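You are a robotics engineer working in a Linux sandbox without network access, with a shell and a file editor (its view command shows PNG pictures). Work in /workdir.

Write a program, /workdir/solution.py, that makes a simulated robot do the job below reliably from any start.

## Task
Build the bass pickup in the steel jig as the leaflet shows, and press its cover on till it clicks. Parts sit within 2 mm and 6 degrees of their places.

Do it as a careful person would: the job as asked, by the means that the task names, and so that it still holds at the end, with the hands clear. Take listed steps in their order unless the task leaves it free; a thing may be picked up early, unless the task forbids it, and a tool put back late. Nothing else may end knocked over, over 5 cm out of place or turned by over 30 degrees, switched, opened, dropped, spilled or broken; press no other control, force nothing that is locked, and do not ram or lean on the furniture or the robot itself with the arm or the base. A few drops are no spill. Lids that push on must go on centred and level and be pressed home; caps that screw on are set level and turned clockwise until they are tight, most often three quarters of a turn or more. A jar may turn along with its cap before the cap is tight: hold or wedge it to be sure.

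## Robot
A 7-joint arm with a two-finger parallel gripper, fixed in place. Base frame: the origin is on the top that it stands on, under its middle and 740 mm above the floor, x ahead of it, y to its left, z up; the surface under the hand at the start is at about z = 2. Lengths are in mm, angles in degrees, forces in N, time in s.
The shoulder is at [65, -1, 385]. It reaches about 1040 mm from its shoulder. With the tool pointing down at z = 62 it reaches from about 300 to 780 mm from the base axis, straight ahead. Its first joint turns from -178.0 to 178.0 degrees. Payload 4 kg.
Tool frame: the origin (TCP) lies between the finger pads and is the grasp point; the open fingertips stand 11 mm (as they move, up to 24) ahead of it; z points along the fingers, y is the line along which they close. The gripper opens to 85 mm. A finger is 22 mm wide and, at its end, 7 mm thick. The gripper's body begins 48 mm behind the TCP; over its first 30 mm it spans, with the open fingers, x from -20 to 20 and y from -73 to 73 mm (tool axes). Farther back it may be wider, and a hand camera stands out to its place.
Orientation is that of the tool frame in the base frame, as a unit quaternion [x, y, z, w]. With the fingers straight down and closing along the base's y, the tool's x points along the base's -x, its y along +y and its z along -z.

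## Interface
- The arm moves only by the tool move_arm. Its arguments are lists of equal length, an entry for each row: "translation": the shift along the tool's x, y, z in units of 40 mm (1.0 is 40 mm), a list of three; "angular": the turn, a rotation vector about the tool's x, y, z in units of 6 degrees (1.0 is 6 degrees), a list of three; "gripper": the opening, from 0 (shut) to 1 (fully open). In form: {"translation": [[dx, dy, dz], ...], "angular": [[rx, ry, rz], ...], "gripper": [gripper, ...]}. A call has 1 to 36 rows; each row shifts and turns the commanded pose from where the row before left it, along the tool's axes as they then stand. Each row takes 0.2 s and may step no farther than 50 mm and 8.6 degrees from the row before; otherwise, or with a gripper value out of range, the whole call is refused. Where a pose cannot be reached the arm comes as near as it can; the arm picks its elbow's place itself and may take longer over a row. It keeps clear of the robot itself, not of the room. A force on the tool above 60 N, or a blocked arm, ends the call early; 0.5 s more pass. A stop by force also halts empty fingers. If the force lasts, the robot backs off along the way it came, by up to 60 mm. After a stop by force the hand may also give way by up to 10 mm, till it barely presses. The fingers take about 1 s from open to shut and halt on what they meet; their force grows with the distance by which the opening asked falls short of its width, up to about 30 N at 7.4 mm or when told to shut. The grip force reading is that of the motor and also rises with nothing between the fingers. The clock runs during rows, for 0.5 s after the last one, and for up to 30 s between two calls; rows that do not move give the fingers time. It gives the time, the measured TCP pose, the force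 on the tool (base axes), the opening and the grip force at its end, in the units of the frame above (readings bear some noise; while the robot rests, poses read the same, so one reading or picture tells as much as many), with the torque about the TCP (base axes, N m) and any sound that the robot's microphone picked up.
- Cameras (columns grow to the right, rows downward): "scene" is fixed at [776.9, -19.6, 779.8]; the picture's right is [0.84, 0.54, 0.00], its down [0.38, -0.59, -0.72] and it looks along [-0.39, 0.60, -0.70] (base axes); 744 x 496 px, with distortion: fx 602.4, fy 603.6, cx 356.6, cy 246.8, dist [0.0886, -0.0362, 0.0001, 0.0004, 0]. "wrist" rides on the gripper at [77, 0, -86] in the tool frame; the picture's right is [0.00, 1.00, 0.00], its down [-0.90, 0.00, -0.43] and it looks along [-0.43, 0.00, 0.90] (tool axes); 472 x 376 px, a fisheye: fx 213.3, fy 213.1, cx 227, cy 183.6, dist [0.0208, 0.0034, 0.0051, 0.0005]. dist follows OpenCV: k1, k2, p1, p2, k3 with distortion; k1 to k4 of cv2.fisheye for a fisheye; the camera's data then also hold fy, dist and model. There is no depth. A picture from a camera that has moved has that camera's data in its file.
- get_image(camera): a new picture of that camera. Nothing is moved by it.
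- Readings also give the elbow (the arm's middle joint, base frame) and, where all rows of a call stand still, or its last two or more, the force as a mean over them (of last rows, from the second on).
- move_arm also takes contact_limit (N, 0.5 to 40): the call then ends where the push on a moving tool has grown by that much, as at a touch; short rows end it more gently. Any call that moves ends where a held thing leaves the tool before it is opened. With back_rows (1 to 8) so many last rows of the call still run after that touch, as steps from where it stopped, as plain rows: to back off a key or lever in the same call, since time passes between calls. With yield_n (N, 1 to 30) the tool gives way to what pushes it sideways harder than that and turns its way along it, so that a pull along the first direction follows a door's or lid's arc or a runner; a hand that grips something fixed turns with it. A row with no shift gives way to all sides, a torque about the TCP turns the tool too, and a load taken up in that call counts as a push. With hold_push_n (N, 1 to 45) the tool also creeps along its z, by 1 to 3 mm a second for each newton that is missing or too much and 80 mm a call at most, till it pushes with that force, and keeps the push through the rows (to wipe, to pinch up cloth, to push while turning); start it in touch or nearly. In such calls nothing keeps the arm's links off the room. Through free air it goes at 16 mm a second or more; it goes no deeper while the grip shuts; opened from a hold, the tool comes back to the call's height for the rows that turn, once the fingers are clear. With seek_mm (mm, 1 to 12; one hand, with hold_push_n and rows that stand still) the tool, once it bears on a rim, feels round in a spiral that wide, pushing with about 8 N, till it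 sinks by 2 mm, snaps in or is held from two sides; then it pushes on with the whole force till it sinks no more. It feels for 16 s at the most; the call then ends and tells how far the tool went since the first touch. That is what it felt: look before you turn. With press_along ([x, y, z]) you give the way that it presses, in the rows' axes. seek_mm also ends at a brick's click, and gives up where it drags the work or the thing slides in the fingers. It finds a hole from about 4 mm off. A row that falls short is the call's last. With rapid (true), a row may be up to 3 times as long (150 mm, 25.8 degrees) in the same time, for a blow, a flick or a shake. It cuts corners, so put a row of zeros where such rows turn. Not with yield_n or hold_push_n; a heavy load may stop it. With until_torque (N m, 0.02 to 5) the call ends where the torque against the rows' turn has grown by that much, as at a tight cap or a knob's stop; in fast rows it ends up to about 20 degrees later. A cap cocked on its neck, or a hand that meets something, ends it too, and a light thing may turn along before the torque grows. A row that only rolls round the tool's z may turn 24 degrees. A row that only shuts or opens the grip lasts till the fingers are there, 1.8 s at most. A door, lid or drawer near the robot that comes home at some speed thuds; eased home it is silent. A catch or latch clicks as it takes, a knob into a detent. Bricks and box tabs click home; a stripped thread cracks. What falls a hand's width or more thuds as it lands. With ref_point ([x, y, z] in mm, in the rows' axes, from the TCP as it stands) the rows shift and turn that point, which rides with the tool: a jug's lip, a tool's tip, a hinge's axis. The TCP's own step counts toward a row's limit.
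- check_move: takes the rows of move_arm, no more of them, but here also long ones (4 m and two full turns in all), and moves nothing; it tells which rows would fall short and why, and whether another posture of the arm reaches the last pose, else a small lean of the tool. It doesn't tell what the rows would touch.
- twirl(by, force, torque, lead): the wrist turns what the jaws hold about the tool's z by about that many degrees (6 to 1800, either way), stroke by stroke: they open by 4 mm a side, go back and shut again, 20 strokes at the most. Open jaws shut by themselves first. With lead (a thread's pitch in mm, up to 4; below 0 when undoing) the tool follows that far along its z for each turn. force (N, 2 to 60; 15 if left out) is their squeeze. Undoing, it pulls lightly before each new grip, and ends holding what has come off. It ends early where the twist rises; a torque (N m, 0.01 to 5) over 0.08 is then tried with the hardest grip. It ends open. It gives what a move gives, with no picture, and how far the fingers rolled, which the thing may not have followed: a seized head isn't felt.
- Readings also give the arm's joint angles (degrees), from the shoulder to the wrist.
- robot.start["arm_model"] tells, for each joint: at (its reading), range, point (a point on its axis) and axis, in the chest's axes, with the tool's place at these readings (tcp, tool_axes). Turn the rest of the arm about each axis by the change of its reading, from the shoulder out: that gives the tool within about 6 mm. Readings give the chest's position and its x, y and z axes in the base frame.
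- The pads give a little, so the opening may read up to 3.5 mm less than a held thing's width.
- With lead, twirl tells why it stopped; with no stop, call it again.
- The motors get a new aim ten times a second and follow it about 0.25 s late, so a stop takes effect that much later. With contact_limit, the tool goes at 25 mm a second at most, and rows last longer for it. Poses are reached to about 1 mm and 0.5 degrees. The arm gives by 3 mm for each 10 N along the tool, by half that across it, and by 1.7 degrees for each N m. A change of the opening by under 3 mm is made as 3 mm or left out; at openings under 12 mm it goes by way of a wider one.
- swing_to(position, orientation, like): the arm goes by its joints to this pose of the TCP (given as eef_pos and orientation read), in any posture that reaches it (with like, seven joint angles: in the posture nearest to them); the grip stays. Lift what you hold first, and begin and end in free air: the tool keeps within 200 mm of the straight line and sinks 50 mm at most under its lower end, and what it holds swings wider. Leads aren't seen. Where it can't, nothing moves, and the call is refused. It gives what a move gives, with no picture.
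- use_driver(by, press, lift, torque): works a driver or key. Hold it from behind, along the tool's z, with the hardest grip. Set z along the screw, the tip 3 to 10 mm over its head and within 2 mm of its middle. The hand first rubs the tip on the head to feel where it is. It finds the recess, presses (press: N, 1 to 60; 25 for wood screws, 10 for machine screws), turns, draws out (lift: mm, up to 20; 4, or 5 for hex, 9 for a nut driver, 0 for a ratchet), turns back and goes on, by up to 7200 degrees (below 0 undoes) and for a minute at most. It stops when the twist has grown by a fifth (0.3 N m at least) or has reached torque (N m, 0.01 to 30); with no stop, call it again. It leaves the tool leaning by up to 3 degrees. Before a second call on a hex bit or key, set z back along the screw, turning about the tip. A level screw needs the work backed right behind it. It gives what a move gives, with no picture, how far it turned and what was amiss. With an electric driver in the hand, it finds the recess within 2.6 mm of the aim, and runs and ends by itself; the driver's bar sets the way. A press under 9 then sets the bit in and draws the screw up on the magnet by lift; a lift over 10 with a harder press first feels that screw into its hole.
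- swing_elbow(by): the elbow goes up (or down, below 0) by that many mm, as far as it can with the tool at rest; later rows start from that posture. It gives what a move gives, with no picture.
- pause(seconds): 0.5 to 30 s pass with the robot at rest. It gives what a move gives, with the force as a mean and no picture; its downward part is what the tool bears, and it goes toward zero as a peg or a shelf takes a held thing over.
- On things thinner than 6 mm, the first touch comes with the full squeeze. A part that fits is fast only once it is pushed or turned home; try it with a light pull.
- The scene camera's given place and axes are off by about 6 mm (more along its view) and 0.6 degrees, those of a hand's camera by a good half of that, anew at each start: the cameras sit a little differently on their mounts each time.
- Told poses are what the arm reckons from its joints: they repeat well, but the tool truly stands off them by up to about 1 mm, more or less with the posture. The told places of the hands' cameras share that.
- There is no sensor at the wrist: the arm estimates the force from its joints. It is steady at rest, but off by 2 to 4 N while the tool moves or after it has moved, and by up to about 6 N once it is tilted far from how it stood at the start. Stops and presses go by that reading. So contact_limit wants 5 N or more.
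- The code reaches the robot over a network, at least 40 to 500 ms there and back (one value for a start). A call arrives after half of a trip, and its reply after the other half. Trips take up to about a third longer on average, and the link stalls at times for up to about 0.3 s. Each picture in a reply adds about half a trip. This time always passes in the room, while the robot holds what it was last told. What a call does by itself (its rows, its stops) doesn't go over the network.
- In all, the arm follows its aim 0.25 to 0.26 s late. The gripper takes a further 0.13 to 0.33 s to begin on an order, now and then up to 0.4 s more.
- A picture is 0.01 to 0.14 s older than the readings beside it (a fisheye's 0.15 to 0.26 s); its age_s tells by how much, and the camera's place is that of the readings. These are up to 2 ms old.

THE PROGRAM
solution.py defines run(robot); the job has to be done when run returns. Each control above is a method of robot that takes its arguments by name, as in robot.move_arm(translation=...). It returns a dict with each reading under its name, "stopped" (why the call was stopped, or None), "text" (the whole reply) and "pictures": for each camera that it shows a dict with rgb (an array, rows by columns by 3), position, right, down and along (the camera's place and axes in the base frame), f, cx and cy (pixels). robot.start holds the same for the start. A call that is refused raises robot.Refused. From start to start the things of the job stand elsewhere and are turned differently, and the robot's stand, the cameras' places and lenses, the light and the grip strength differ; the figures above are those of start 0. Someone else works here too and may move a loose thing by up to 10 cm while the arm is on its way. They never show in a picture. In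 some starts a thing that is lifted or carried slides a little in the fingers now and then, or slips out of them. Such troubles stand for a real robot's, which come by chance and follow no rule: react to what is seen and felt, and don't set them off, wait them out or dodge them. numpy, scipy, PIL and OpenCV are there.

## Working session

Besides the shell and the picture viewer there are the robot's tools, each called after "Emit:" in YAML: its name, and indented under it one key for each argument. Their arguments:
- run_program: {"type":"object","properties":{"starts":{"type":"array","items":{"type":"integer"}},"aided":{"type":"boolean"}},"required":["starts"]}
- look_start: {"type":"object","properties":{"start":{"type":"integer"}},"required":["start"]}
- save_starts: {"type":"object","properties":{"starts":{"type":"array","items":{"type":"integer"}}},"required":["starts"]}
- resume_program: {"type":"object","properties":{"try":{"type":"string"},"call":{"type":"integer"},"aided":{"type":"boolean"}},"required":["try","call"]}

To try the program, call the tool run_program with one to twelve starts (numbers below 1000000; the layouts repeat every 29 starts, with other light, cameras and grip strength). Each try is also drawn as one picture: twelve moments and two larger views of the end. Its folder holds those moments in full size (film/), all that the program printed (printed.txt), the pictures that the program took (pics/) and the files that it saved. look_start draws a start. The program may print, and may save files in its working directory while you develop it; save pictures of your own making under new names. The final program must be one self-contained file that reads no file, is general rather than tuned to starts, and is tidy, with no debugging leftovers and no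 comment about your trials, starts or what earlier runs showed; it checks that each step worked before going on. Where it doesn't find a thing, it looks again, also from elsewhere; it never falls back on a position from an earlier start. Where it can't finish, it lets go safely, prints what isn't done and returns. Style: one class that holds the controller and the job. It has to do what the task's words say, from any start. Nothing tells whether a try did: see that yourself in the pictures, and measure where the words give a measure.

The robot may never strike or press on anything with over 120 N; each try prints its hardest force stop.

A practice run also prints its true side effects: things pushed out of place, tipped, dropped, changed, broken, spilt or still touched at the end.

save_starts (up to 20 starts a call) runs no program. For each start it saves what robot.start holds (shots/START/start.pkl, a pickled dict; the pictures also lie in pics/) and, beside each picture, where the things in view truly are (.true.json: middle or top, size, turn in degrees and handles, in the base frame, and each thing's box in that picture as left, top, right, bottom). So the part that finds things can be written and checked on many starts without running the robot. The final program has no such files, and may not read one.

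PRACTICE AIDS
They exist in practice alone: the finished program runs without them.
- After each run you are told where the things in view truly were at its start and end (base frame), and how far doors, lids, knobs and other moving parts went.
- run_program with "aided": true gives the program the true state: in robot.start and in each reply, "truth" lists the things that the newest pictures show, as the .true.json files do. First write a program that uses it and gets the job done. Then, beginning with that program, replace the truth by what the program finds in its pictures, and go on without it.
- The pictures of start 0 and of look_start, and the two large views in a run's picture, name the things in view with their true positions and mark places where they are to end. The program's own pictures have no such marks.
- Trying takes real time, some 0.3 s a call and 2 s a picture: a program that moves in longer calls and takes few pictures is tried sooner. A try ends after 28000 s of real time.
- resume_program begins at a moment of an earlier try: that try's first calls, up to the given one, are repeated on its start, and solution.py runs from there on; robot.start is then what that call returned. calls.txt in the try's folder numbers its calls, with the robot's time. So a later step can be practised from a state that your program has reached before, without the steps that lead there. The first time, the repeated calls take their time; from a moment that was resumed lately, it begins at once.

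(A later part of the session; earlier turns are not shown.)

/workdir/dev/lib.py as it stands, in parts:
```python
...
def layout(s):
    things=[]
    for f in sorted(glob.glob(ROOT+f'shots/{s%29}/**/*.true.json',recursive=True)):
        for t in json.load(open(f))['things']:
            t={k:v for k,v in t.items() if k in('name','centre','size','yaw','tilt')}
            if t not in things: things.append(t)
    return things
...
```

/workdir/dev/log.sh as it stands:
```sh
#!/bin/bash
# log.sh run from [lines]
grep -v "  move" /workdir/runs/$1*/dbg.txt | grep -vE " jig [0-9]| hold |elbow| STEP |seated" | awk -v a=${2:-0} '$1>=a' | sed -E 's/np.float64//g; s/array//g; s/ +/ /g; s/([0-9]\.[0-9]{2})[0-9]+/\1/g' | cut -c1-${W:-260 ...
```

Emit:
run_program:
  starts: [204,190,213,214,215,216,217,218,219,220,221,222]
  aided: false

```text
start 204: the program ran to its end; ended at 526 s after 267 calls; force stops 0; side effects: none; picture: runs/036_start204/film.png
truly, at the start (base frame, mm): pickup jig middle [345.0, 480.0, 23.0], turned 90.0 degrees; bar magnet middle [245.0, 315.0, 21.0], turned 90.0 degrees; base plate middle [233.0, 480.0, 24.0], turned 90.0 degrees; wound coil middle [438.0, 659.0, 16.0], turned 46.0 degrees; wound coil middle [444.0, 438.0, 14.0], turned 68.0 degrees; pole piece middle [254.0, 385.0, 20.0], turned -66.0 degrees; pole piece middle [455.0, 281.0, 12.0], turned 13.0 degrees; pole piece middle [445.0, 317.0, 7.0], turned 90.0 degrees; pole piece middle [292.0, 330.0, 20.0], turned -1.0 degrees; pole piece middle [314.0, 599.0, 20.0], turned -79.0 degrees; pole piece middle [300.0, 626.0, 20.0], turned -150.0 degrees; pole piece middle [392.0, 284.0, 20.0], turned -9.0 degrees; pole piece middle [355.0, 224.0, 12.0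], turned 62.0 degrees; bass pickup cover middle [193.0, 614.0, 17.0], turned 139.0 degrees; polish bottle middle [380.0, 180.0, 52.0], turned 90.0 degrees; fret oil bottle middle [449.0, 180.0, 43.0], turned 90.0 degrees
truly, at the end (base frame, mm): pickup jig middle [345.0, 480.0, 23.0], turned 90.0 degrees; base plate middle [346.0, 480.0, 34.0], turned 90.0 degrees; pole piece middle [357.0, 489.0, 38.0], turned -49.0 degrees; pole piece middle [357.0, 451.0, 38.0], turned 34.0 degrees; pole piece middle [335.0, 508.0, 38.0], turned 75.0 degrees; pole piece middle [335.0, 471.0, 38.0], turned 81.0 degrees; pole piece middle [357.0, 470.0, 38.0], turned -64.0 degrees; pole piece middle [335.0, 452.0, 38.0], turned 148.0 degrees; pole piece middle [335.0, 490.0, 38.0], turned -18.0 degrees; pole piece middle [356.0, 508.0, 38.0], turned 14.0 degrees; bass pickup cover middle [346.0, 480.0, 38.0], turned 90.0 degrees; blue job board middle [315.0, 480.0, 10.0], turned 90.0 degrees; polish bottle middle [380.0, 180.0, 52.0], turned 90.0 degrees; fret oil bottle middle [449.0, 180.0, 43.0], turned 90.0 degrees; pick tin middle [372.0, 105.0, 30.0], turned 90.0 degrees; orange duster middle [230.0, 118.0, 22.0], its own corners [[181.0, 86.0, 1.0], [155.0, 158.0, 3.0], [275.0, 88.0, 31.0], [295.0, 45.0, 1.0]], 20% lying open
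Setback: stopped in row 5: the held thing left the tool; the commanded pose is now the measured one.
The pickup is built and its cover has clicked.

start 190: the program ran to its end; ended at 423 s after 233 calls; force stops 0; side effects: none; picture: runs/036_start190/film.png
truly, at the start (base frame, mm): pickup jig middle [412.0, 559.0, 23.0], turned -52.0 degrees; bar magnet middle [245.0, 415.0, 21.0], turned 90.0 degrees; base plate middle [288.0, 543.0, 16.0], turned -89.0 degrees; wound coil middle [376.0, 681.0, 17.0], turned 20.0 degrees; wound coil middle [194.0, 575.0, 16.0], turned 50.0 degrees; pole piece middle [227.0, 329.0, 12.0], turned 138.0 degrees; pole piece middle [179.0, 479.0, 12.0], turned -100.0 degrees; pole piece middle [431.0, 747.0, 20.0], turned 73.0 degrees; pole piece middle [176.0, 393.0, 12.0], turned -45.0 degrees; pole piece middle [176.0, 664.0, 12.0], turned -93.0 degrees; pole piece middle [389.0, 321.0, 12.0], turned 3.0 degrees; pole piece middle [325.0, 449.0, 20.0], turned -86.0 degrees; pole piece middle [449.0, 421.0, 12.0], turned -136.0 degrees; bass pickup cover middle [290.0, 760.0, 18.0], turned -159.0 degrees; leaflet middle [-88.0, 654.0, 133.0], turned 89.0 degrees
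truly, at the end (base frame, mm): pickup jig middle [412.0, 559.0, 23.0], turned -52.0 degrees; base plate middle [412.0, 560.0, 34.0], turned -52.0 degrees; pole piece middle [427.0, 559.0, 38.0], turned 24.0 degrees; pole piece middle [398.0, 560.0, 38.0], turned -39.0 degrees; pole piece middle [422.0, 530.0, 38.0], turned 112.0 degrees; pole piece middle [403.0, 589.0, 38.0], turned 17.0 degrees; pole piece middle [386.0, 575.0, 38.0], turned -96.0 degrees; pole piece middle [439.0, 544.0, 38.0], turned -84.0 degrees; pole piece middle [410.0, 545.0, 38.0], turned -5.0 degrees; pole piece middle [415.0, 574.0, 38.0], turned -62.0 degrees; bass pickup cover middle [412.0, 560.0, 38.0], turned -52.0 degrees; blue job board middle [315.0, 580.0, 10.0], turned 90.0 degrees; polish bottle middle [380.0, 280.0, 52.0], turned 90.0 degrees; fret oil bottle middle [449.0, 280.0, 43.0], turned 90.0 degrees; pick tin middle [372.0, 205.0, 30.0], turned 90.0 degrees; wax jar middle [449.0, 205.0, 25.0], turned 90.0 degrees
The pickup is built and its cover has clicked.

start 213: the program ran to its end; ended at 458 s after 246 calls; force stops 0; side effects: none; picture: runs/036_start213/film.png
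truly, at the start (base frame, mm): pickup jig middle [445.0, 480.0, 23.0], turned 90.0 degrees; bar magnet middle [345.0, 315.0, 21.0], turned 90.0 degrees; base plate middle [288.0, 527.0, 19.0], turned 158.0 degrees; wound coil middle [522.0, 650.0, 17.0], turned -57.0 degrees; wound coil middle [302.0, 690.0, 17.0], turned -114.0 degrees; pole piece middle [554.0, 356.0, 12.0], turned -97.0 degrees; pole piece middle [546.0, 499.0, 7.0], turned -91.0 degrees; pole piece middle [447.0, 324.0, 20.0], turned -24.0 degrees; pole piece middle [520.0, 432.0, 20.0], turned -145.0 degrees; pole piece middle [543.0, 303.0, 12.0], turned -8.0 degrees; pole piece middle [317.0, 390.0, 20.0], turned 163.0 degrees; pole piece middle [378.0, 553.0, 20.0], turned -104.0 degrees; pole piece middle [407.0, 265.0, 20.0], turned -158.0 degrees; bass pickup cover middle [438.0, 663.0, 18.0], turned -106.0 degrees; bridge middle [515.0, -60.0, 6.0], turned 90.0 degrees; wax jar middle [549.0, 105.0, 25.0], turned 90.0 degrees
truly, at the end (base frame, mm): pickup jig middle [445.0, 480.0, 23.0], turned 90.0 degrees; base plate middle [446.0, 480.0, 34.0], turned 90.0 degrees; pole piece middle [435.0, 471.0, 38.0], turned -99.0 degrees; pole piece middle [435.0, 509.0, 38.0], turned -114.0 degrees; pole piece middle [435.0, 490.0, 38.0], turned -23.0 degrees; pole piece middle [457.0, 490.0, 38.0], turned -110.0 degrees; pole piece middle [457.0, 453.0, 38.0], turned -3.0 degrees; pole piece middle [456.0, 471.0, 38.0], turned -163.0 degrees; pole piece middle [435.0, 453.0, 38.0], turned -153.0 degrees; pole piece middle [457.0, 509.0, 38.0], turned -109.0 degrees; bass pickup cover middle [446.0, 480.0, 38.0], turned -90.0 degrees; blue job board middle [415.0, 480.0, 10.0], turned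 90.0 degrees; polish bottle middle [480.0, 180.0, 52.0], turned 90.0 degrees; fret oil bottle middle [549.0, 180.0, 43.0], turned 90.0 degrees; pick tin middle [472.0, 105.0, 30.0], turned 90.0 degrees; orange duster middle [330.0, 118.0, 22.0], its own corners [[281.0, 86.0, 1.0], [255.0, 158.0, 3.0], [375.0, 88.0, 31.0], [395.0, 45.0, 1.0]], 20% lying open
The pickup is built and its cover has clicked.

start 214: the program ran to its end; ended at 712 s after 344 calls; force stops 0; side effects: none; picture: runs/036_start214/film.png
truly, at the start (base frame, mm): pickup jig middle [466.0, 462.0, 23.0], turned -3.0 degrees; bar magnet middle [295.0, 365.0, 21.0], turned 90.0 degrees; base plate middle [246.0, 524.0, 18.0], turned 84.0 degrees; wound coil middle [478.0, 733.0, 17.0], turned 43.0 degrees; wound coil middle [395.0, 695.0, 17.0], turned 90.0 degrees; pole piece middle [456.0, 572.0, 20.0], turned -112.0 degrees; pole piece middle [427.0, 549.0, 20.0], turned -150.0 degrees; pole piece middle [339.0, 388.0, 20.0], turned -85.0 degrees; pole piece middle [500.0, 542.0, 12.0], turned 19.0 degrees; pole piece middle [234.0, 430.0, 7.0], turned 90.0 degrees; pole piece middle [235.0, 370.0, 7.0], turned -90.0 degrees; pole piece middle [334.0, 437.0, 20.0], turned 133.0 degrees; pole piece middle [451.0, 317.0, 21.0], turned 92.0 degrees; bass pickup cover middle [304.0, 629.0, 18.0], turned 4.0 degrees; polish bottle middle [430.0, 230.0, 52.0], turned 90.0 degrees; fret oil bottle middle [499.0, 230.0, 43.0], turned 90.0 degrees
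truly, at the end (base frame, mm): pickup jig middle [467.0, 463.0, 23.0], turned -2.0 degrees; base plate middle [467.0, 463.0, 34.0], turned -3.0 degrees; pole piece middle [477.0, 473.0, 38.0], turned -170.0 degrees; pole piece middle [495.0, 451.0, 38.0], turned -127.0 degrees; pole piece middle [476.0, 452.0, 38.0], turned -92.0 degrees; pole piece middle [496.0, 472.0, 38.0], turned -5.0 degrees; pole piece middle [457.0, 453.0, 38.0], turned 8.0 degrees; pole piece middle [439.0, 475.0, 38.0], turned 115.0 degrees; pole piece middle [458.0, 474.0, 38.0], turned 72.0 degrees; pole piece middle [438.0, 454.0, 38.0], turned 136.0 degrees; bass pickup cover middle [467.0, 463.0, 38.0], turned -3.0 degrees; blue job board middle [365.0, 530.0, 10.0], turned 90.0 degrees; polish bottle middle [430.0, 230.0, 52.0], turned 90.0 degrees; fret oil bottle middle [499.0, 230.0, 43.0], turned 90.0 degrees; wax jar middle [499.0, 155.0, 25.0], turned 90.0 degrees; pick tin middle [422.0, 155.0, 30.0], turned 90.0 degrees
Setback: stopped in row 7: the held thing left the tool; the commanded pose is now the measured one.
The pickup is built and its cover has clicked.

start 215: the program ran to its end; ended at 470 s after 257 calls; force stops 0; side effects: none; picture: runs/036_start215/film.png
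truly, at the start (base frame, mm): pickup jig middle [421.0, 519.0, 23.0], turned 90.0 degrees; bar magnet middle [345.0, 365.0, 21.0], turned 90.0 degrees; base plate middle [292.0, 523.0, 18.0], turned -29.0 degrees; wound coil middle [311.0, 618.0, 17.0], turned -2.0 degrees; wound coil middle [490.0, 674.0, 17.0], turned -169.0 degrees; pole piece middle [525.0, 599.0, 20.0], turned -171.0 degrees; pole piece middle [504.0, 271.0, 12.0], turned -92.0 degrees; pole piece middle [559.0, 284.0, 12.0], turned -123.0 degrees; pole piece middle [554.0, 541.0, 12.0], turned 170.0 degrees; pole piece middle [447.0, 288.0, 12.0], turned -110.0 degrees; pole piece middle [283.0, 408.0, 12.0], turned 41.0 degrees; pole piece middle [397.0, 385.0, 20.0], turned 25.0 degrees; pole piece middle [527.0, 479.0, 20.0], turned -141.0 degrees; bass pickup cover middle [288.0, 718.0, 17.0], turned 37.0 degrees; blue job board middle [415.0, 530.0, 10.0], turned 90.0 degrees; orange duster middle [330.0, 168.0, 22.0], its own corners [[281.0, 136.0, 1.0], [255.0, 208.0, 3.0], [375.0, 138.0, 31.0], [395.0, 95.0, 1.0]], 20% lying open
truly, at the end (base frame, mm): pickup jig middle [421.0, 519.0, 23.0], turned 90.0 degrees; base plate middle [422.0, 520.0, 34.0], turned -89.0 degrees; pole piece middle [433.0, 510.0, 38.0], turned -135.0 degrees; pole piece middle [411.0, 548.0, 38.0], turned -42.0 degrees; pole piece middle [433.0, 529.0, 38.0], turned -90.0 degrees; pole piece middle [412.0, 491.0, 38.0], turned 136.0 degrees; pole piece middle [411.0, 529.0, 38.0], turned -126.0 degrees; pole piece middle [433.0, 491.0, 38.0], turned 31.0 degrees; pole piece middle [411.0, 510.0, 38.0], turned 43.0 degrees; pole piece middle [433.0, 548.0, 38.0], turned -107.0 degrees; bass pickup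 cover middle [422.0, 520.0, 38.0], turned 90.0 degrees; blue job board middle [415.0, 530.0, 10.0], turned 90.0 degrees; polish bottle middle [480.0, 230.0, 52.0], turned 90.0 degrees; fret oil bottle middle [549.0, 230.0, 43.0], turned 90.0 degrees; orange duster middle [330.0, 168.0, 22.0], its own corners [[281.0, 136.0, 1.0], [255.0, 208.0, 3.0], [375.0, 138.0, 31.0], [395.0, 95.0, 1.0]], 20% lying open; pick tin middle [472.0, 155.0, 30.0], turned 90.0 degrees
The pickup is built and its cover has clicked.

start 216: the program ran to its end; ended at 434 s after 242 calls; force stops 0; side effects: none; picture: runs/036_start216/film.png
truly, at the start (base frame, mm): pickup jig middle [348.0, 611.0, 23.0], turned -89.0 degrees; bar magnet middle [245.0, 415.0, 21.0], turned 90.0 degrees; base plate middle [258.0, 589.0, 23.0], turned -95.0 degrees; wound coil middle [449.0, 516.0, 9.0], turned -99.0 degrees; wound coil middle [419.0, 673.0, 17.0], turned -97.0 degrees; pole piece middle [356.0, 332.0, 7.0], turned 180.0 degrees; pole piece middle [182.0, 560.0, 12.0], turned 45.0 degrees; pole piece middle [203.0, 459.0, 20.0], turned -7.0 degrees; pole piece middle [176.0, 658.0, 12.0], turned 35.0 degrees; pole piece middle [215.0, 490.0, 20.0], turned 50.0 degrees; pole piece middle [287.0, 471.0, 20.0], turned -35.0 degrees; pole piece middle [186.0, 355.0, 12.0], turned -81.0 degrees; pole piece middle [329.0, 725.0, 20.0], turned 177.0 degrees; bass pickup cover middle [323.0, 781.0, 18.0], turned -166.0 degrees; polish bottle middle [380.0, 280.0, 52.0], turned 90.0 degrees; orange duster middle [230.0, 218.0, 22.0], its own corners [[181.0, 186.0, 1.0], [155.0, 258.0, 3.0], [275.0, 188.0, 31.0], [295.0, 145.0, 1.0]], 20% lying open
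truly, at the end (base frame, mm): pickup jig middle [348.0, 611.0, 23.0], turned -89.0 degrees; base plate middle [349.0, 611.0, 34.0], turned -89.0 degrees; pole piece middle [337.0, 640.0, 38.0], turned -129.0 degrees; pole piece middle [360.0, 603.0, 38.0], turned 61.0 degrees; pole piece middle [359.0, 641.0, 38.0], turned 20.0 degrees; pole piece middle [338.0, 602.0, 38.0], turned 13.0 degrees; pole piece middle [338.0, 583.0, 38.0], turned 2.0 degrees; pole piece middle [359.0, 622.0, 38.0], turned -5.0 degrees; pole piece middle [360.0, 584.0, 38.0], turned -102.0 degrees; pole piece middle [338.0, 621.0, 38.0], turned 169.0 degrees; bass pickup cover middle [349.0, 611.0, 38.0], turned -88.0 degrees; blue job board middle [315.0, 580.0, 10.0], turned 90.0 degrees; polish bottle middle [380.0, 280.0, 52.0], turned 90.0 degrees; fret oil bottle middle [449.0, 280.0, 43.0], turned 90.0 degrees; maple caddy middle [315.0, 958.0, 13.0], turned 90.0 degrees; pick tin middle [372.0, 205.0, 30.0], turned 90.0 degrees
The pickup is built and its cover has clicked.

start 217: the program ran to its end; ended at 518 s after 281 calls; force stops 0; side effects: none; picture: runs/036_start217/film.png
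truly, at the start (base frame, mm): pickup jig middle [395.0, 430.0, 23.0], turned 90.0 degrees; bar magnet middle [295.0, 265.0, 21.0], turned 90.0 degrees; base plate middle [268.0, 443.0, 24.0], turned 52.0 degrees; wound coil middle [307.0, 557.0, 17.0], turned -2.0 degrees; wound coil middle [287.0, 646.0, 17.0], turned -144.0 degrees; pole piece middle [504.0, 258.0, 12.0], turned -135.0 degrees; pole piece middle [331.0, 311.0, 20.0], turned 57.0 degrees; pole piece middle [501.0, 645.0, 12.0], turned -143.0 degrees; pole piece middle [254.0, 297.0, 20.0], turned -126.0 degrees; pole piece middle [378.0, 298.0, 20.0], turned -15.0 degrees; pole piece middle [456.0, 313.0, 20.0], turned -132.0 degrees; pole piece middle [278.0, 180.0, 7.0], turned 180.0 degrees; pole piece middle [321.0, 173.0, 12.0], turned -84.0 degrees; bass pickup cover middle [497.0, 381.0, 16.0], turned -128.0 degrees; blue job board middle [365.0, 430.0, 10.0], turned 90.0 degrees; leaflet middle [-44.0, 555.0, 133.0], turned 78.0 degrees
truly, at the end (base frame, mm): pickup jig middle [395.0, 430.0, 23.0], turned 90.0 degrees; base plate middle [396.0, 430.0, 34.0], turned 90.0 degrees; pole piece middle [407.0, 402.0, 38.0], turned -120.0 degrees; pole piece middle [406.0, 421.0, 38.0], turned 104.0 degrees; pole piece middle [385.0, 402.0, 38.0], turned 150.0 degrees; pole piece middle [407.0, 440.0, 38.0], turned -128.0 degrees; pole piece middle [385.0, 421.0, 38.0], turned -23.0 degrees; pole piece middle [407.0, 459.0, 38.0], turned -74.0 degrees; pole piece middle [385.0, 459.0, 38.0], turned -102.0 degrees; pole piece middle [385.0, 440.0, 38.0], turned -64.0 degrees; bass pickup cover middle [396.0, 430.0, 38.0], turned -90.0 degrees; blue job board middle [365.0, 430.0, 10.0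], turned 90.0 degrees; polish bottle middle [430.0, 130.0, 52.0], turned 90.0 degrees; fret oil bottle middle [499.0, 130.0, 43.0], turned 90.0 degrees; pick tin middle [422.0, 55.0, 30.0], turned 90.0 degrees; orange duster middle [280.0, 68.0, 22.0], its own corners [[231.0, 36.0, 1.0], [205.0, 108.0, 3.0], [325.0, 38.0, 31.0], [345.0, -5.0, 1.0]], 20% lying open
Setback: a pose was out of reach.
Setback: stopped in row 5: the held thing left the tool; the commanded pose is now the measured one.
The pickup is built and its cover has clicked.

start 218: the program ran to its end; ended at 424 s after 241 calls; force stops 0; side effects: none; picture: runs/036_start218/film.png
truly, at the start (base frame, mm): pickup jig middle [395.0, 530.0, 23.0], turned 90.0 degrees; bar magnet middle [295.0, 365.0, 21.0], turned 90.0 degrees; base plate middle [283.0, 530.0, 24.0], turned 90.0 degrees; wound coil middle [497.0, 631.0, 12.0], turned -89.0 degrees; wound coil middle [369.0, 653.0, 17.0], turned -12.0 degrees; pole piece middle [474.0, 513.0, 20.0], turned -164.0 degrees; pole piece middle [336.0, 516.0, 20.0], turned -26.0 degrees; pole piece middle [419.0, 415.0, 20.0], turned -39.0 degrees; pole piece middle [503.0, 411.0, 12.0], turned 55.0 degrees; pole piece middle [226.0, 447.0, 12.0], turned -37.0 degrees; pole piece middle [354.0, 272.0, 12.0], turned -107.0 degrees; pole piece middle [316.0, 452.0, 20.0], turned 9.0 degrees; pole piece middle [307.0, 424.0, 20.0], turned -104.0 degrees; bass pickup cover middle [262.0, 690.0, 18.0], turned 159.0 degrees; blue job board middle [365.0, 530.0, 10.0], turned 90.0 degrees; leaflet middle [-74.0, 601.0, 133.0], turned 104.0 degrees
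truly, at the end (base frame, mm): pickup jig middle [395.0, 530.0, 23.0], turned 90.0 degrees; base plate middle [395.0, 531.0, 34.0], turned 90.0 degrees; pole piece middle [384.0, 522.0, 38.0], turned -137.0 degrees; pole piece middle [406.0, 540.0, 38.0], turned -12.0 degrees; pole piece middle [384.0, 503.0, 38.0], turned -2.0 degrees; pole piece middle [384.0, 540.0, 38.0], turned 102.0 degrees; pole piece middle [406.0, 560.0, 38.0], turned -92.0 degrees; pole piece middle [406.0, 503.0, 38.0], turned -136.0 degrees; pole piece middle [406.0, 521.0, 38.0], turned 22.0 degrees; pole piece middle [384.0, 559.0, 38.0], turned -106.0 degrees; bass pickup cover middle [395.0, 531.0, 38.0], turned 90.0 degrees; blue job board middle [365.0, 530.0, 10.0], turned 90.0 degrees; polish bottle middle [430.0, 230.0, 52.0], turned 90.0 degrees; fret oil bottle middle [499.0, 230.0, 43.0], turned 90.0 degrees; pick tin middle [422.0, 155.0, 30.0], turned 90.0 degrees; orange duster middle [280.0, 168.0, 22.0], its own corners [[231.0, 136.0, 1.0], [205.0, 208.0, 3.0], [325.0, 138.0, 31.0], [345.0, 95.0, 1.0]], 20% lying open
The pickup is built and its cover has clicked.

start 219: the program ran to its end; ended at 471 s after 229 calls; force stops 0; side effects: none; picture: runs/036_start219/film.png
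truly, at the start (base frame, mm): pickup jig middle [412.0, 559.0, 23.0], turned -52.0 degrees; bar magnet middle [245.0, 415.0, 21.0], turned 90.0 degrees; base plate middle [288.0, 543.0, 16.0], turned -89.0 degrees; wound coil middle [376.0, 681.0, 17.0], turned 20.0 degrees; wound coil middle [194.0, 575.0, 16.0], turned 50.0 degrees; pole piece middle [227.0, 329.0, 12.0], turned 138.0 degrees; pole piece middle [179.0, 479.0, 12.0], turned -100.0 degrees; pole piece middle [431.0, 747.0, 20.0], turned 73.0 degrees; pole piece middle [177.0, 393.0, 12.0], turned -45.0 degrees; pole piece middle [176.0, 664.0, 12.0], turned -93.0 degrees; pole piece middle [389.0, 321.0, 12.0], turned 3.0 degrees; pole piece middle [325.0, 449.0, 20.0], turned -86.0 degrees; pole piece middle [449.0, 421.0, 12.0], turned -136.0 degrees; bass pickup cover middle [290.0, 760.0, 18.0], turned -159.0 degrees; fret oil bottle middle [449.0, 280.0, 43.0], turned 90.0 degrees; wax jar middle [449.0, 205.0, 25.0], turned 90.0 degrees
truly, at the end (base frame, mm): pickup jig middle [412.0, 560.0, 23.0], turned -52.0 degrees; base plate middle [412.0, 560.0, 34.0], turned -52.0 degrees; pole piece middle [415.0, 575.0, 38.0], turned 168.0 degrees; pole piece middle [421.0, 531.0, 38.0], turned -109.0 degrees; pole piece middle [386.0, 576.0, 38.0], turned 114.0 degrees; pole piece middle [438.0, 545.0, 38.0], turned -51.0 degrees; pole piece middle [427.0, 559.0, 38.0], turned -33.0 degrees; pole piece middle [403.0, 590.0, 38.0], turned 53.0 degrees; pole piece middle [398.0, 561.0, 38.0], turned -81.0 degrees; pole piece middle [410.0, 546.0, 38.0], turned -133.0 degrees; bass pickup cover middle [412.0, 560.0, 38.0], turned -53.0 degrees; blue job board middle [315.0, 580.0, 10.0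], turned 90.0 degrees; polish bottle middle [380.0, 280.0, 52.0], turned 90.0 degrees; fret oil bottle middle [449.0, 280.0, 43.0], turned 90.0 degrees; pick tin middle [372.0, 205.0, 30.0], turned 90.0 degrees; wax jar middle [449.0, 205.0, 25.0], turned 90.0 degrees
The pickup is built and its cover has clicked.

start 220: the program ran to its end; ended at 590 s after 293 calls; force stops 0; side effects: none; picture: runs/036_start220/film.png
truly, at the start (base frame, mm): pickup jig middle [689.0, 60.0, 23.0], turned 45.0 degrees; bar magnet middle [502.0, 14.0, 21.0], turned 45.0 degrees; base plate middle [641.0, 223.0, 18.0], turned -81.0 degrees; wound coil middle [833.0, 62.0, 14.0], turned -156.0 degrees; wound coil middle [884.0, 165.0, 17.0], turned -97.0 degrees; pole piece middle [693.0, -79.0, 7.0], turned -134.0 degrees; pole piece middle [793.0, 10.0, 12.0], turned -134.0 degrees; pole piece middle [545.0, -9.0, 20.0], turned -160.0 degrees; pole piece middle [561.0, -136.0, 20.0], turned -125.0 degrees; pole piece middle [530.0, -59.0, 20.0], turned 113.0 degrees; pole piece middle [728.0, 175.0, 20.0], turned -123.0 degrees; pole piece middle [737.0, -42.0, 12.0], turned -46.0 degrees; pole piece middle [489.0, -89.0, 7.0], turned -45.0 degrees; bass pickup cover middle [794.0, 230.0, 18.0], turned 154.0 degrees; polish bottle middle [502.0, -177.0, 52.0], turned 45.0 degrees; fret oil bottle middle [551.0, -226.0, 43.0], turned 45.0 degrees
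truly, at the end (base frame, mm): pickup jig middle [690.0, 60.0, 23.0], turned 45.0 degrees; base plate middle [690.0, 60.0, 34.0], turned -135.0 degrees; pole piece middle [703.0, 88.0, 38.0], turned -173.0 degrees; pole piece middle [678.0, 32.0, 38.0], turned -135.0 degrees; pole piece middle [676.0, 61.0, 38.0], turned -175.0 degrees; pole piece middle [691.0, 46.0, 38.0], turned -124.0 degrees; pole piece middle [689.0, 74.0, 38.0], turned 136.0 degrees; pole piece middle [705.0, 59.0, 38.0], turned -88.0 degrees; pole piece middle [663.0, 47.0, 38.0], turned -76.0 degrees; pole piece middle [718.0, 73.0, 38.0], turned 141.0 degrees; bass pickup cover middle [690.0, 60.0, 38.0], turned -135.0 degrees; blue job board middle [668.0, 81.0, 10.0], turned 45.0 degrees; polish bottle middle [502.0, -177.0, 52.0], turned 45.0 degrees; fret oil bottle middle [551.0, -226.0, 43.0], turned 45.0 degrees; pick tin middle [443.0, -224.0, 30.0], turned 45.0 degrees; orange duster middle [352.0, -115.0, 22.0], its own corners [[295.0, -103.0, 1.0], [327.0, -33.0, 3.0], [363.0, -167.0, 31.0], [346.0, -212.0, 1.0]], 20% lying open
Setback: stopped in row 6: the held thing left the tool; the commanded pose is now the measured one.
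The pickup is built and its cover has clicked.

start 221: the program ran to its end; ended at 486 s after 279 calls; force stops 0; side effects: none; picture: runs/036_start221/film.png
truly, at the start (base frame, mm): pickup jig middle [395.0, 530.0, 23.0], turned 90.0 degrees; bar magnet middle [295.0, 365.0, 21.0], turned 90.0 degrees; base plate middle [260.0, 486.0, 22.0], turned -88.0 degrees; wound coil middle [504.0, 728.0, 14.0], turned -151.0 degrees; wound coil middle [395.0, 695.0, 17.0], turned 90.0 degrees; pole piece middle [495.0, 321.0, 7.0], turned 90.0 degrees; pole piece middle [328.0, 272.0, 12.0], turned 10.0 degrees; pole piece middle [299.0, 631.0, 20.0], turned -147.0 degrees; pole piece middle [466.0, 550.0, 20.0], turned 55.0 degrees; pole piece middle [333.0, 600.0, 20.0], turned -17.0 degrees; pole piece middle [329.0, 346.0, 20.0], turned -174.0 degrees; pole piece middle [371.0, 403.0, 20.0], turned 89.0 degrees; pole piece middle [504.0, 525.0, 12.0], turned 3.0 degrees; bass pickup cover middle [315.0, 695.0, 18.0], turned 90.0 degrees; leaflet middle [-103.0, 656.0, 133.0], turned 107.0 degrees; blue job board middle [365.0, 530.0, 10.0], turned 90.0 degrees
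truly, at the end (base frame, mm): pickup jig middle [395.0, 530.0, 23.0], turned 90.0 degrees; base plate middle [396.0, 531.0, 34.0], turned 90.0 degrees; pole piece middle [385.0, 559.0, 38.0], turned 45.0 degrees; pole piece middle [407.0, 559.0, 38.0], turned -6.0 degrees; pole piece middle [385.0, 540.0, 38.0], turned -157.0 degrees; pole piece middle [385.0, 503.0, 38.0], turned 17.0 degrees; pole piece middle [385.0, 522.0, 38.0], turned -39.0 degrees; pole piece middle [406.0, 521.0, 38.0], turned -136.0 degrees; pole piece middle [407.0, 540.0, 38.0], turned 134.0 degrees; pole piece middle [406.0, 502.0, 38.0], turned 14.0 degrees; bass pickup cover middle [396.0, 531.0, 38.0], turned 90.0 degrees; blue job board middle [365.0, 530.0, 10.0], turned 90.0 degrees; polish bottle middle [430.0, 230.0, 52.0], turned 90.0 degrees; fret oil bottle middle [499.0, 230.0, 43.0], turned 90.0 degrees; pick tin middle [422.0, 155.0, 30.0], turned 90.0 degrees; orange duster middle [280.0, 168.0, 22.0], its own corners [[231.0, 136.0, 1.0], [205.0, 208.0, 3.0], [325.0, 138.0, 31.0], [345.0, 95.0, 1.0]], 20% lying open
The pickup is built and its cover has clicked.

start 222: the program ran to its end; ended at 466 s after 239 calls; force stops 0; side effects: none; picture: runs/036_start222/film.png
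truly, at the start (base frame, mm): pickup jig middle [469.0, 502.0, 23.0], turned -171.0 degrees; bar magnet middle [295.0, 365.0, 21.0], turned 90.0 degrees; base plate middle [226.0, 468.0, 12.0], turned -91.0 degrees; wound coil middle [495.0, 700.0, 14.0], turned 67.0 degrees; wound coil middle [335.0, 641.0, 17.0], turned 126.0 degrees; pole piece middle [433.0, 276.0, 12.0], turned -98.0 degrees; pole piece middle [340.0, 393.0, 20.0], turned 92.0 degrees; pole piece middle [461.0, 605.0, 20.0], turned -177.0 degrees; pole piece middle [308.0, 488.0, 20.0], turned 80.0 degrees; pole piece middle [423.0, 323.0, 20.0], turned 10.0 degrees; pole piece middle [349.0, 495.0, 20.0], turned -98.0 degrees; pole piece middle [500.0, 295.0, 12.0], turned -92.0 degrees; pole piece middle [249.0, 624.0, 20.0], turned -8.0 degrees; bass pickup cover middle [227.0, 685.0, 16.0], turned 8.0 degrees; polish bottle middle [430.0, 230.0, 52.0], turned 90.0 degrees; fret oil bottle middle [499.0, 230.0, 43.0], turned 90.0 degrees
truly, at the end (base frame, mm): pickup jig middle [469.0, 502.0, 23.0], turned -170.0 degrees; base plate middle [470.0, 503.0, 34.0], turned -171.0 degrees; pole piece middle [459.0, 512.0, 38.0], turned 179.0 degrees; pole piece middle [463.0, 491.0, 38.0], turned 98.0 degrees; pole piece middle [500.0, 497.0, 38.0], turned -135.0 degrees; pole piece middle [440.0, 509.0, 38.0], turned 25.0 degrees; pole piece middle [481.0, 494.0, 38.0], turned 6.0 degrees; pole piece middle [444.0, 488.0, 38.0], turned -120.0 degrees; pole piece middle [477.0, 515.0, 38.0], turned -150.0 degrees; pole piece middle [496.0, 519.0, 38.0], turned -23.0 degrees; bass pickup cover middle [470.0, 503.0, 38.0], turned 10.0 degrees; blue job board middle [365.0, 530.0, 10.0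], turned 90.0 degrees; polish bottle middle [430.0, 230.0, 52.0], turned 90.0 degrees; fret oil bottle middle [499.0, 230.0, 43.0], turned 90.0 degrees; wax jar middle [499.0, 155.0, 25.0], turned 90.0 degrees; pick tin middle [422.0, 155.0, 30.0], turned 90.0 degrees
The pickup is built and its cover has clicked.
```

```bash
cd /workdir; rm -rf tmp/src_v9; cp -r src tmp/src_v9; grep -n -B14 -A3 "out of reach" runs/036_start217/dbg.txt | cut -c1-330 | head -40; echo; W=170 dev/log.sh 036_start214 24 90; cd dev; python tnear.py 036 | cut -c1-200 | head -12
```

```text
206-203   move 1 [406.82 458.97  66.94] [ 0.22  0.18 -0.56  0.03 -0.06  0.08] [ 43  60 -18  76  22  46  21] 376.3 14.8 [0.6, -0.6, 1.8]   
207-204   move 6 [406.79 459.23  89.  ] [ 0.07  0.01 -0.1  -0.04  0.    0.12] [ 43  58 -18  76  21  48  21] 378.2 0.0 [1.4, -0.7, 1.0]   
208-205   move 11 [406.74 459.06  65.  ] [ 0.39 -0.06 -6.3  -0.04  0.    0.12] [ 43  60 -18  76  22  46  21] 380.9 0.0 [0.3, 0.7, 3.1]  stopped in row 10: the force on the tool changed by as much  
209-205  felt 0.3 0.6
210-205 STEP pole 1 380.9
211-206   move 14 [278.02 188.68  73.92] [-0.62  0.41  0.85 -0.17  0.04 -0.24] [ 52  52  -6 113  28  44   4] 384.4 22.9 [1.1, 0.6, 0.7]   
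212-208  sighted lying pole 0.6 [-3.15 -0.1   0.25 -0.   -0.07  0.94]
213-208  grasp [  9.99   0.   -23.27  -0.   -30.    -0.  ] 22.5 35
214-209   move 3 [277.85 185.5   45.43] [ 0.17  0.46  1.08 -0.03 -0.11 -0.34] [ 53  56  -5 113  30  41   3] 387.3 22.9 [1.6, 0.0, 0.4]   
215-210   move 7 [277.85 185.5   28.93] [-0.04  1.16  0.28 -0.09 -0.01 -0.25] [ 53  58  -4 112  31  39   2] 389.4 22.9 [0.7, 0.4, -0.2]   
216-211   move 1 [278.19 185.44  28.86] [-0.13  0.61  0.03 -0.06 -0.01 -0.17] [ 53  58  -4 112  31  39   2] 391.1 9.3 [0.9, -0.2, 0.7]   
217-212   move 5 [278.38 185.4   53.87] [-0.03 -0.18 -0.25 -0.04 -0.01 -0.12] [ 52  54  -5 113  30  42   4] 392.8 9.3 [1.9, 0.1, -0.5]   
218-212  park [296.84 264.68  29.16] (array([ -0.05, -60.  ,   0.  ]), np.float64(-0.049791724411765624)) 2.554547461813864
219-213   move 19 [296.84 264.68  51.71] [ 13.95   8.88  -8.2   -2.96  -8.93 -14.38] [  48   91  -56  132  105  117 -175] 400.5 9.3 [0.7, -0.3, 0.1]   
220:213 SETBACK a pose was out of reach
221-214   move 5 [296.7 255.8  97.9] [-0.61  0.05  0.09  0.   -0.    0.  ] [  49   86  -58  134  100  115 -175] 402.2 9.3 [0.3, 1.4, -0.1]   
222-215   move 13 [299.99 162.68 173.35] [-0.28  0.01 -0.35  0.08  0.57  0.11] [-16  67 -91 132  72  75 -23] 405.8 9.3 [0.6, 1.3, -0.6]   
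223-216   elbow [ 18  24 -20 133  20  24  34] 409.4 None

24 inspected 0.74 [465.95 461.91 16.64] 0.32
27 sighted magnet 0.91 [ 0.28 -0.11 0.8 0.2 0.57 0.17]
27 grasp [ 0.62 0. -22.02 0. -5. 0. ] 45.0 7
37 seat magnet drop 0.0 gap 0.4 [-0.61 -0.16 -0.37 0.47 -1.16 -0.01]
42 felt -1.1 -0.6
45 sighted plate 0.92 [-0.09 -0.15 0.96 -0.19 -0.21 -0.1 ]
45 grasp [ 0. -0. -25.31 0. 0. -60.39] 59.70 21
55 seat plate drop 0.0 gap -0.8 [-0.24 -0.66 -0.87 -0.02 0.06 -0.5 ]
60 felt -0.9 -0.1
63 sighted coil 0.81 [-0.13 0.11 0.06 0.8 -0.29 -0.08]
63 grasp [ 5.89 0. -22.19 46.59 0. -173.87] 33.8 26
74 seat coil drop 0.0 gap -0.4 [ 0.13 -0.35 -0.78 -0.96 -0.54 0.37]
79 felt -1.0 -0.1
83 sighted coil 0.87 [ 0.17 0.12 0.47 -0.64 0.26 -0.33]
83 grasp [ -2.13 0. -26.93 -0. 15. -0. ] 33.8 24
93 seat coil drop 5.3 gap 11.6 [-0.36 -0.23 11.11 0.66 -0.69 -0.24]
99 seat coil drop 5.4 gap 4.5 [ 0. 0.38 3.97 -0.43 0.75 0.01]
104 felt -0.6 0.4
107 sighted pole 0.56 [-0.01 0.37 -0.07 1.67 -1.05 0. ]
107 grasp [ 0. 0. -26.1 -0. -0. 75. ] 22.5 7
115 seat pole drop 4.6 gap 3.0 [-0.44 -0.55 3.03 -0.17 0.08 -0.04]
118 felt -1.0 -0.0
121 sighted pole 0.61 [-0.59 0.36 -0.03 1.87 0.97 0. ]
121 grasp [ -0. 0. -26.1 0. -0. 45. ] 22.5 8
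129 seat pole drop 4.5 gap 3.4 [-0.18 -0.24 3.36 0.09 -0.12 0.27]
132 felt -0.4 0.6
135 sighted pole 0.62 [-0.15 0.04 -0.08 1.66 -1.69 -0. ]
135 grasp [ -0. 0. -26.1 -0. -0. 120. ] 22.5 9
143 seat pole drop 4.7 gap 3.5 [-0.15 -0.39 3.47 -0.31 0.09 -0.25]
146 felt -0.8 0.1
149 sighted pole 0.68 [ 0.31 0.35 -0.07 1.9 0.91 0. ]
149 grasp [ 0. 0. -26.1 0. -0. 90. ] 22.5 14
157 seat pole drop 8.5 gap 6.8 [-0.06 0.2 6.75 0.09 0.31 0.16]
160 felt -0.6 0.3
163 sighted pole 0.62 [ 0.11 0.17 -0.06 0.14 1.89 -0. ]
163 grasp [ -0. 0. -26.1 0. -0. 45. ] 22.5 8
171 seat pole drop 4.1 gap 3.1 [-0.27 0.64 3.07 0.18 0.03 -0.16]
174 felt -0.3 0.5
177 sighted pole 0.59 [-1.44 0.29 0.14 2.64 -2.13 0. ]
177 grasp [ 0.61 0.35 -26.96 1.31 -4.89 29.98] 22.5 19
185 seat pole drop 9.2 gap 12.7 [ 0.64 -0.01 12.73 0.03 0.04 0.05]
189 seat pole drop 9.2 gap 13.6 [-0.22 -0.13 13.6 -0.03 0.07 0.11]
193 seat pole drop 9.2 gap 11.9 [ 1.38 0.24 11.88 -0.07 0.09 -0.03]
197 seat pole drop 9.2 gap 13.9 [-1.12 -0.09 13.86 -0.1 0.12 -0.02]
201 seat pole drop 9.2 gap 13.7 [-0.4 0.61 13.73 -0.12 0.14 0.01]
205 seat pole drop 9.2 gap 13.5 [-0.49 -0.4 13.45 -0.12 0.17 -0.04]
206 park [441.04 545.1 45.61] (([-0., 5., 0.]), (0.01)) 0.0
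207 SETBACK stopped in row 7: the held thing left the tool; the commanded pose is now the measured one
226 survey cover 304,629,17 t0 0.77; lying pole 233,431,6 t0 0.60; lying pole 234,371,6 t0 0.60; lying pole 462,521,15 t0 0.59;
229 sighted lying pole 0.65 [-3.4 1.03 0.4 -0. 0.08 -1.13]
229 grasp [ 15.09 0. -21.07 0. -45. -0. ] 22.5 4
233 park [236.74 560.24 26.27] (([-0.02, 45. , 0. ]), (-179.98)) 0.67
241 sighted pole 0.57 [-0.26 0.17 -0.03 -0.56 0.44 0. ]
241 grasp [ -0. 0. -26.1 0. 0. -60. ] 22.5 14
249 seat pole drop 9.4 gap 8.0 [-0.14 0.61 7.93 0.11 0.31 -0.25]
252 felt -0.2 0.5
255 sighted lying pole 0.53 [-2.52 1.1 0.31 -0. 0.01 -0.27]
255 grasp [ 15.09 0. -21.07 -0. -45. 0. ] 22.5 4
259 park [236.24 560.24 26.49] (([-0.02, 45. , 0. ]), (-179.98)) 0.45
267 sighted pole 0.54 [-0.49 0.42 -0.05 -0.16 0.97 0. ]
267 grasp [ -0. -0. -26.1 0. 0. -45. ] 22.5 8
276 seat pole drop 4.7 gap 4.0 [-0.32 -0.01 4. -0.11 0.33 -0.49]
279 felt -0.2 0.3
282 sighted lying pole 0.78 [ 0.21 0.2 0. 0. -0. -0.07]
282 grasp [ -0. 0. -20.18 0. -0. 90. ] 33.0 61
286 park [350.38 560.51 34.08] (([-0., -0., 0.]), (60.01)) 0.0
293 sighted lying pole 0.78 [-2.14 -0.18 0.19 0. 0.03 0.59]
293 grasp [ 15.09 0. -21.08 0. -45. -0. ] 22.5 6
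297 park [398.19 549.94 34.55] (([22.49, 38.98, -0. ]), (150.01)) 0.39
305 sighted pole 0.59 [-0.06 -0.16 -0.09 -1.86 -0.53 0. ]
305 grasp [ 0. 0. -26.1 -0. 0. -120. ] 22.5 14
313 seat pole drop 9.2 gap 7.2 [ 0.11 0.37 7.16 0.03 -0.11 0.08]
316 felt -0.5 0.0
320 sighted cover 0.92 [-0.1 0.28 0.41 0.19 -0.14 -0.01]
320 grasp [ -0. -0. -19. 0. 0. -180.] 61.6 4
330 seat cover drop 0.0 gap 11.7 [-0.07 0.11 11.56 0.13 0.13 0.1 ]
336 seat cover drop 0.0 gap 0.6 [-0.09 -0.01 0.59 0.37 0.08 -0.03]
036_start190 [(np.float64(14.0), 200, 'polish', array([-20., -15., -48.]), np.float64(87.0)), (np.float64(14.8), 198, 'polish', array([-20., -15., -48.]), np.float64(104.0)), (np.float64(15.1), 199, '
036_start204 15.9
036_start213 19.4
036_start214 [(np.float64(14.9), 180, 'polish', array([-57.,   6., -78.]), np.float64(117.0)), (np.float64(15.8), 179, 'polish', array([-57.,   6., -78.]), np.float64(118.0)), (np.float64(16.1), 181, 
036_start215 [(np.float64(14.8), 227, 'fret o', array([-16.,  47., -23.]), np.float64(80.0)), (np.float64(14.9), 228, 'fret o', array([-16.,  47., -23.]), np.float64(79.0)), (np.float64(15.8), 229, 'f
036_start216 22.4
036_start217 -
036_start218 18.3
036_start219 15.4
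036_start220 20.3
036_start221 [(np.float64(12.8), 238, 'fret o', array([-20.,  73., -48.]), np.float64(85.0)), (np.float64(13.1), 239, 'fret o', array([-20.,  73., -48.]), np.float64(79.0)), (np.float64(13.2), 240, 'f
036_start222 18.6
```

```bash
cd /workdir; ls -d runs/*_start{11,40,69,98,127,156,185,214} 2>/dev/null; grep -h '"pole piece"' -A0 /dev/null; cd dev; python - <<'E'
from lib import *
for s in range(29):
    for t in layout(s):
        if t['name']=='pole piece' and 1<t.get('tilt',0)<85: print(s,t)
E
cd ..; grep -c "seat pole" runs/03[3-6]_start*/dbg.txt | awk -F: '$2>8'; for r in 034_start185; do W=170 dev/log.sh $r 100 80 | grep -E "pole|SETB" | grep -v grasp; done
```

```text
runs/009_start11
runs/016_start69
runs/026_start127
runs/032_start156
runs/034_start185
runs/036_start214
11 {'name': 'pole piece', 'centre': [451.0, 317.0, 21.0], 'size': [10.0, 10.0, 20.0], 'yaw': 92.0, 'tilt': 25}
runs/033_start162/dbg.txt:11
runs/033_start164/dbg.txt:10
runs/033_start165/dbg.txt:9
runs/033_start167/dbg.txt:10
runs/033_start170/dbg.txt:15
runs/033_start171/dbg.txt:14
runs/034_start177/dbg.txt:11
runs/034_start178/dbg.txt:9
runs/034_start181/dbg.txt:9
runs/034_start184/dbg.txt:9
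runs/034_start185/dbg.txt:11
runs/035_start186/dbg.txt:9
runs/035_start193/dbg.txt:9
runs/035_start199/dbg.txt:12
runs/035_start200/dbg.txt:13
runs/035_start210/dbg.txt:9
runs/036_start190/dbg.txt:9
runs/036_start213/dbg.txt:9
runs/036_start214/dbg.txt:14
runs/036_start215/dbg.txt:15
144 sighted pole 0.48 [ 0.06 -0.21 -0.08 0.07 -1.1 -0.01]
152 seat pole drop 4.3 gap 3.3 [-0.38 -0. 3.25 0.04 0.02 0.07]
158 sighted pole 0.6 [ 0.2 0.39 -0.08 2.1 -1.76 -0. ]
166 seat pole drop 4.6 gap 3.6 [ 0.02 0.06 3.58 0.03 0.22 -0.35]
172 sighted pole 0.66 [ 0.17 0.74 0.02 1.49 0.65 -0. ]
180 seat pole drop 4.3 gap 3.1 [-0.07 0.22 3.1 0.12 0.07 0.06]
186 sighted pole 0.59 [-0.17 0.01 -0.06 2.03 -0.35 0. ]
194 seat pole drop 9.9 gap 7.6 [-0.37 0.05 7.53 -0.26 -0.03 -0.17]
200 sighted pole 0.65 [ 0.19 -0.24 -0.1 3.11 0.69 -0. ]
208 seat pole drop 4.1 gap 3.1 [ 0.11 -0.98 3.09 -0. -0.31 -0. ]
214 sighted pole 0.49 [-0.03 -0.16 -0.01 -0.39 -0.45 0. ]
222 seat pole drop 8.1 gap 14.8 [ 0.25 0.03 14.75 -0.11 0.06 0.05]
226 seat pole drop 8.1 gap 14.4 [ 0.61 0.19 14.43 -0.09 0.1 0.06]
230 seat pole drop 8.1 gap 14.9 [ 1.22 0.37 14.89 -0.05 0.1 -0.11]
234 seat pole drop 8.1 gap 5.9 [-0.99 -0.11 5.86 -0.04 0.1 0.04]
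240 sighted lying pole 0.51 [-3. 1.19 0.45 -0. 0.05 -1.35]
252 sighted pole 0.51 [-0.58 -0.24 -0.03 -0.98 0.56 -0. ]
257 SETBACK stopped in row 6: the held thing left the tool; the commanded pose is now the measured one
276 survey cover 304,629,18 t0 0.75; pole 259,543,19 t3 0.55; lying pole 233,431,6 t0 0.68;
279 sighted pole 0.69 [-0.37 0.38 -0.02 -0.3 1.73 -0. ]
288 seat pole drop 5.1 gap 3.7 [-0.03 0.04 3.69 0.03 -0.13 0.09]
294 sighted lying pole 0.62 [-3.81 1.25 0.31 0. -0.01 -0.08]
306 sighted pole 0.57 [-0.03 0.9 -0.12 -1. -1.04 0. ]
314 seat pole drop 8.8 gap 7.0 [-0.04 0.16 6.95 -0.06 -0.08 -0.13]
```

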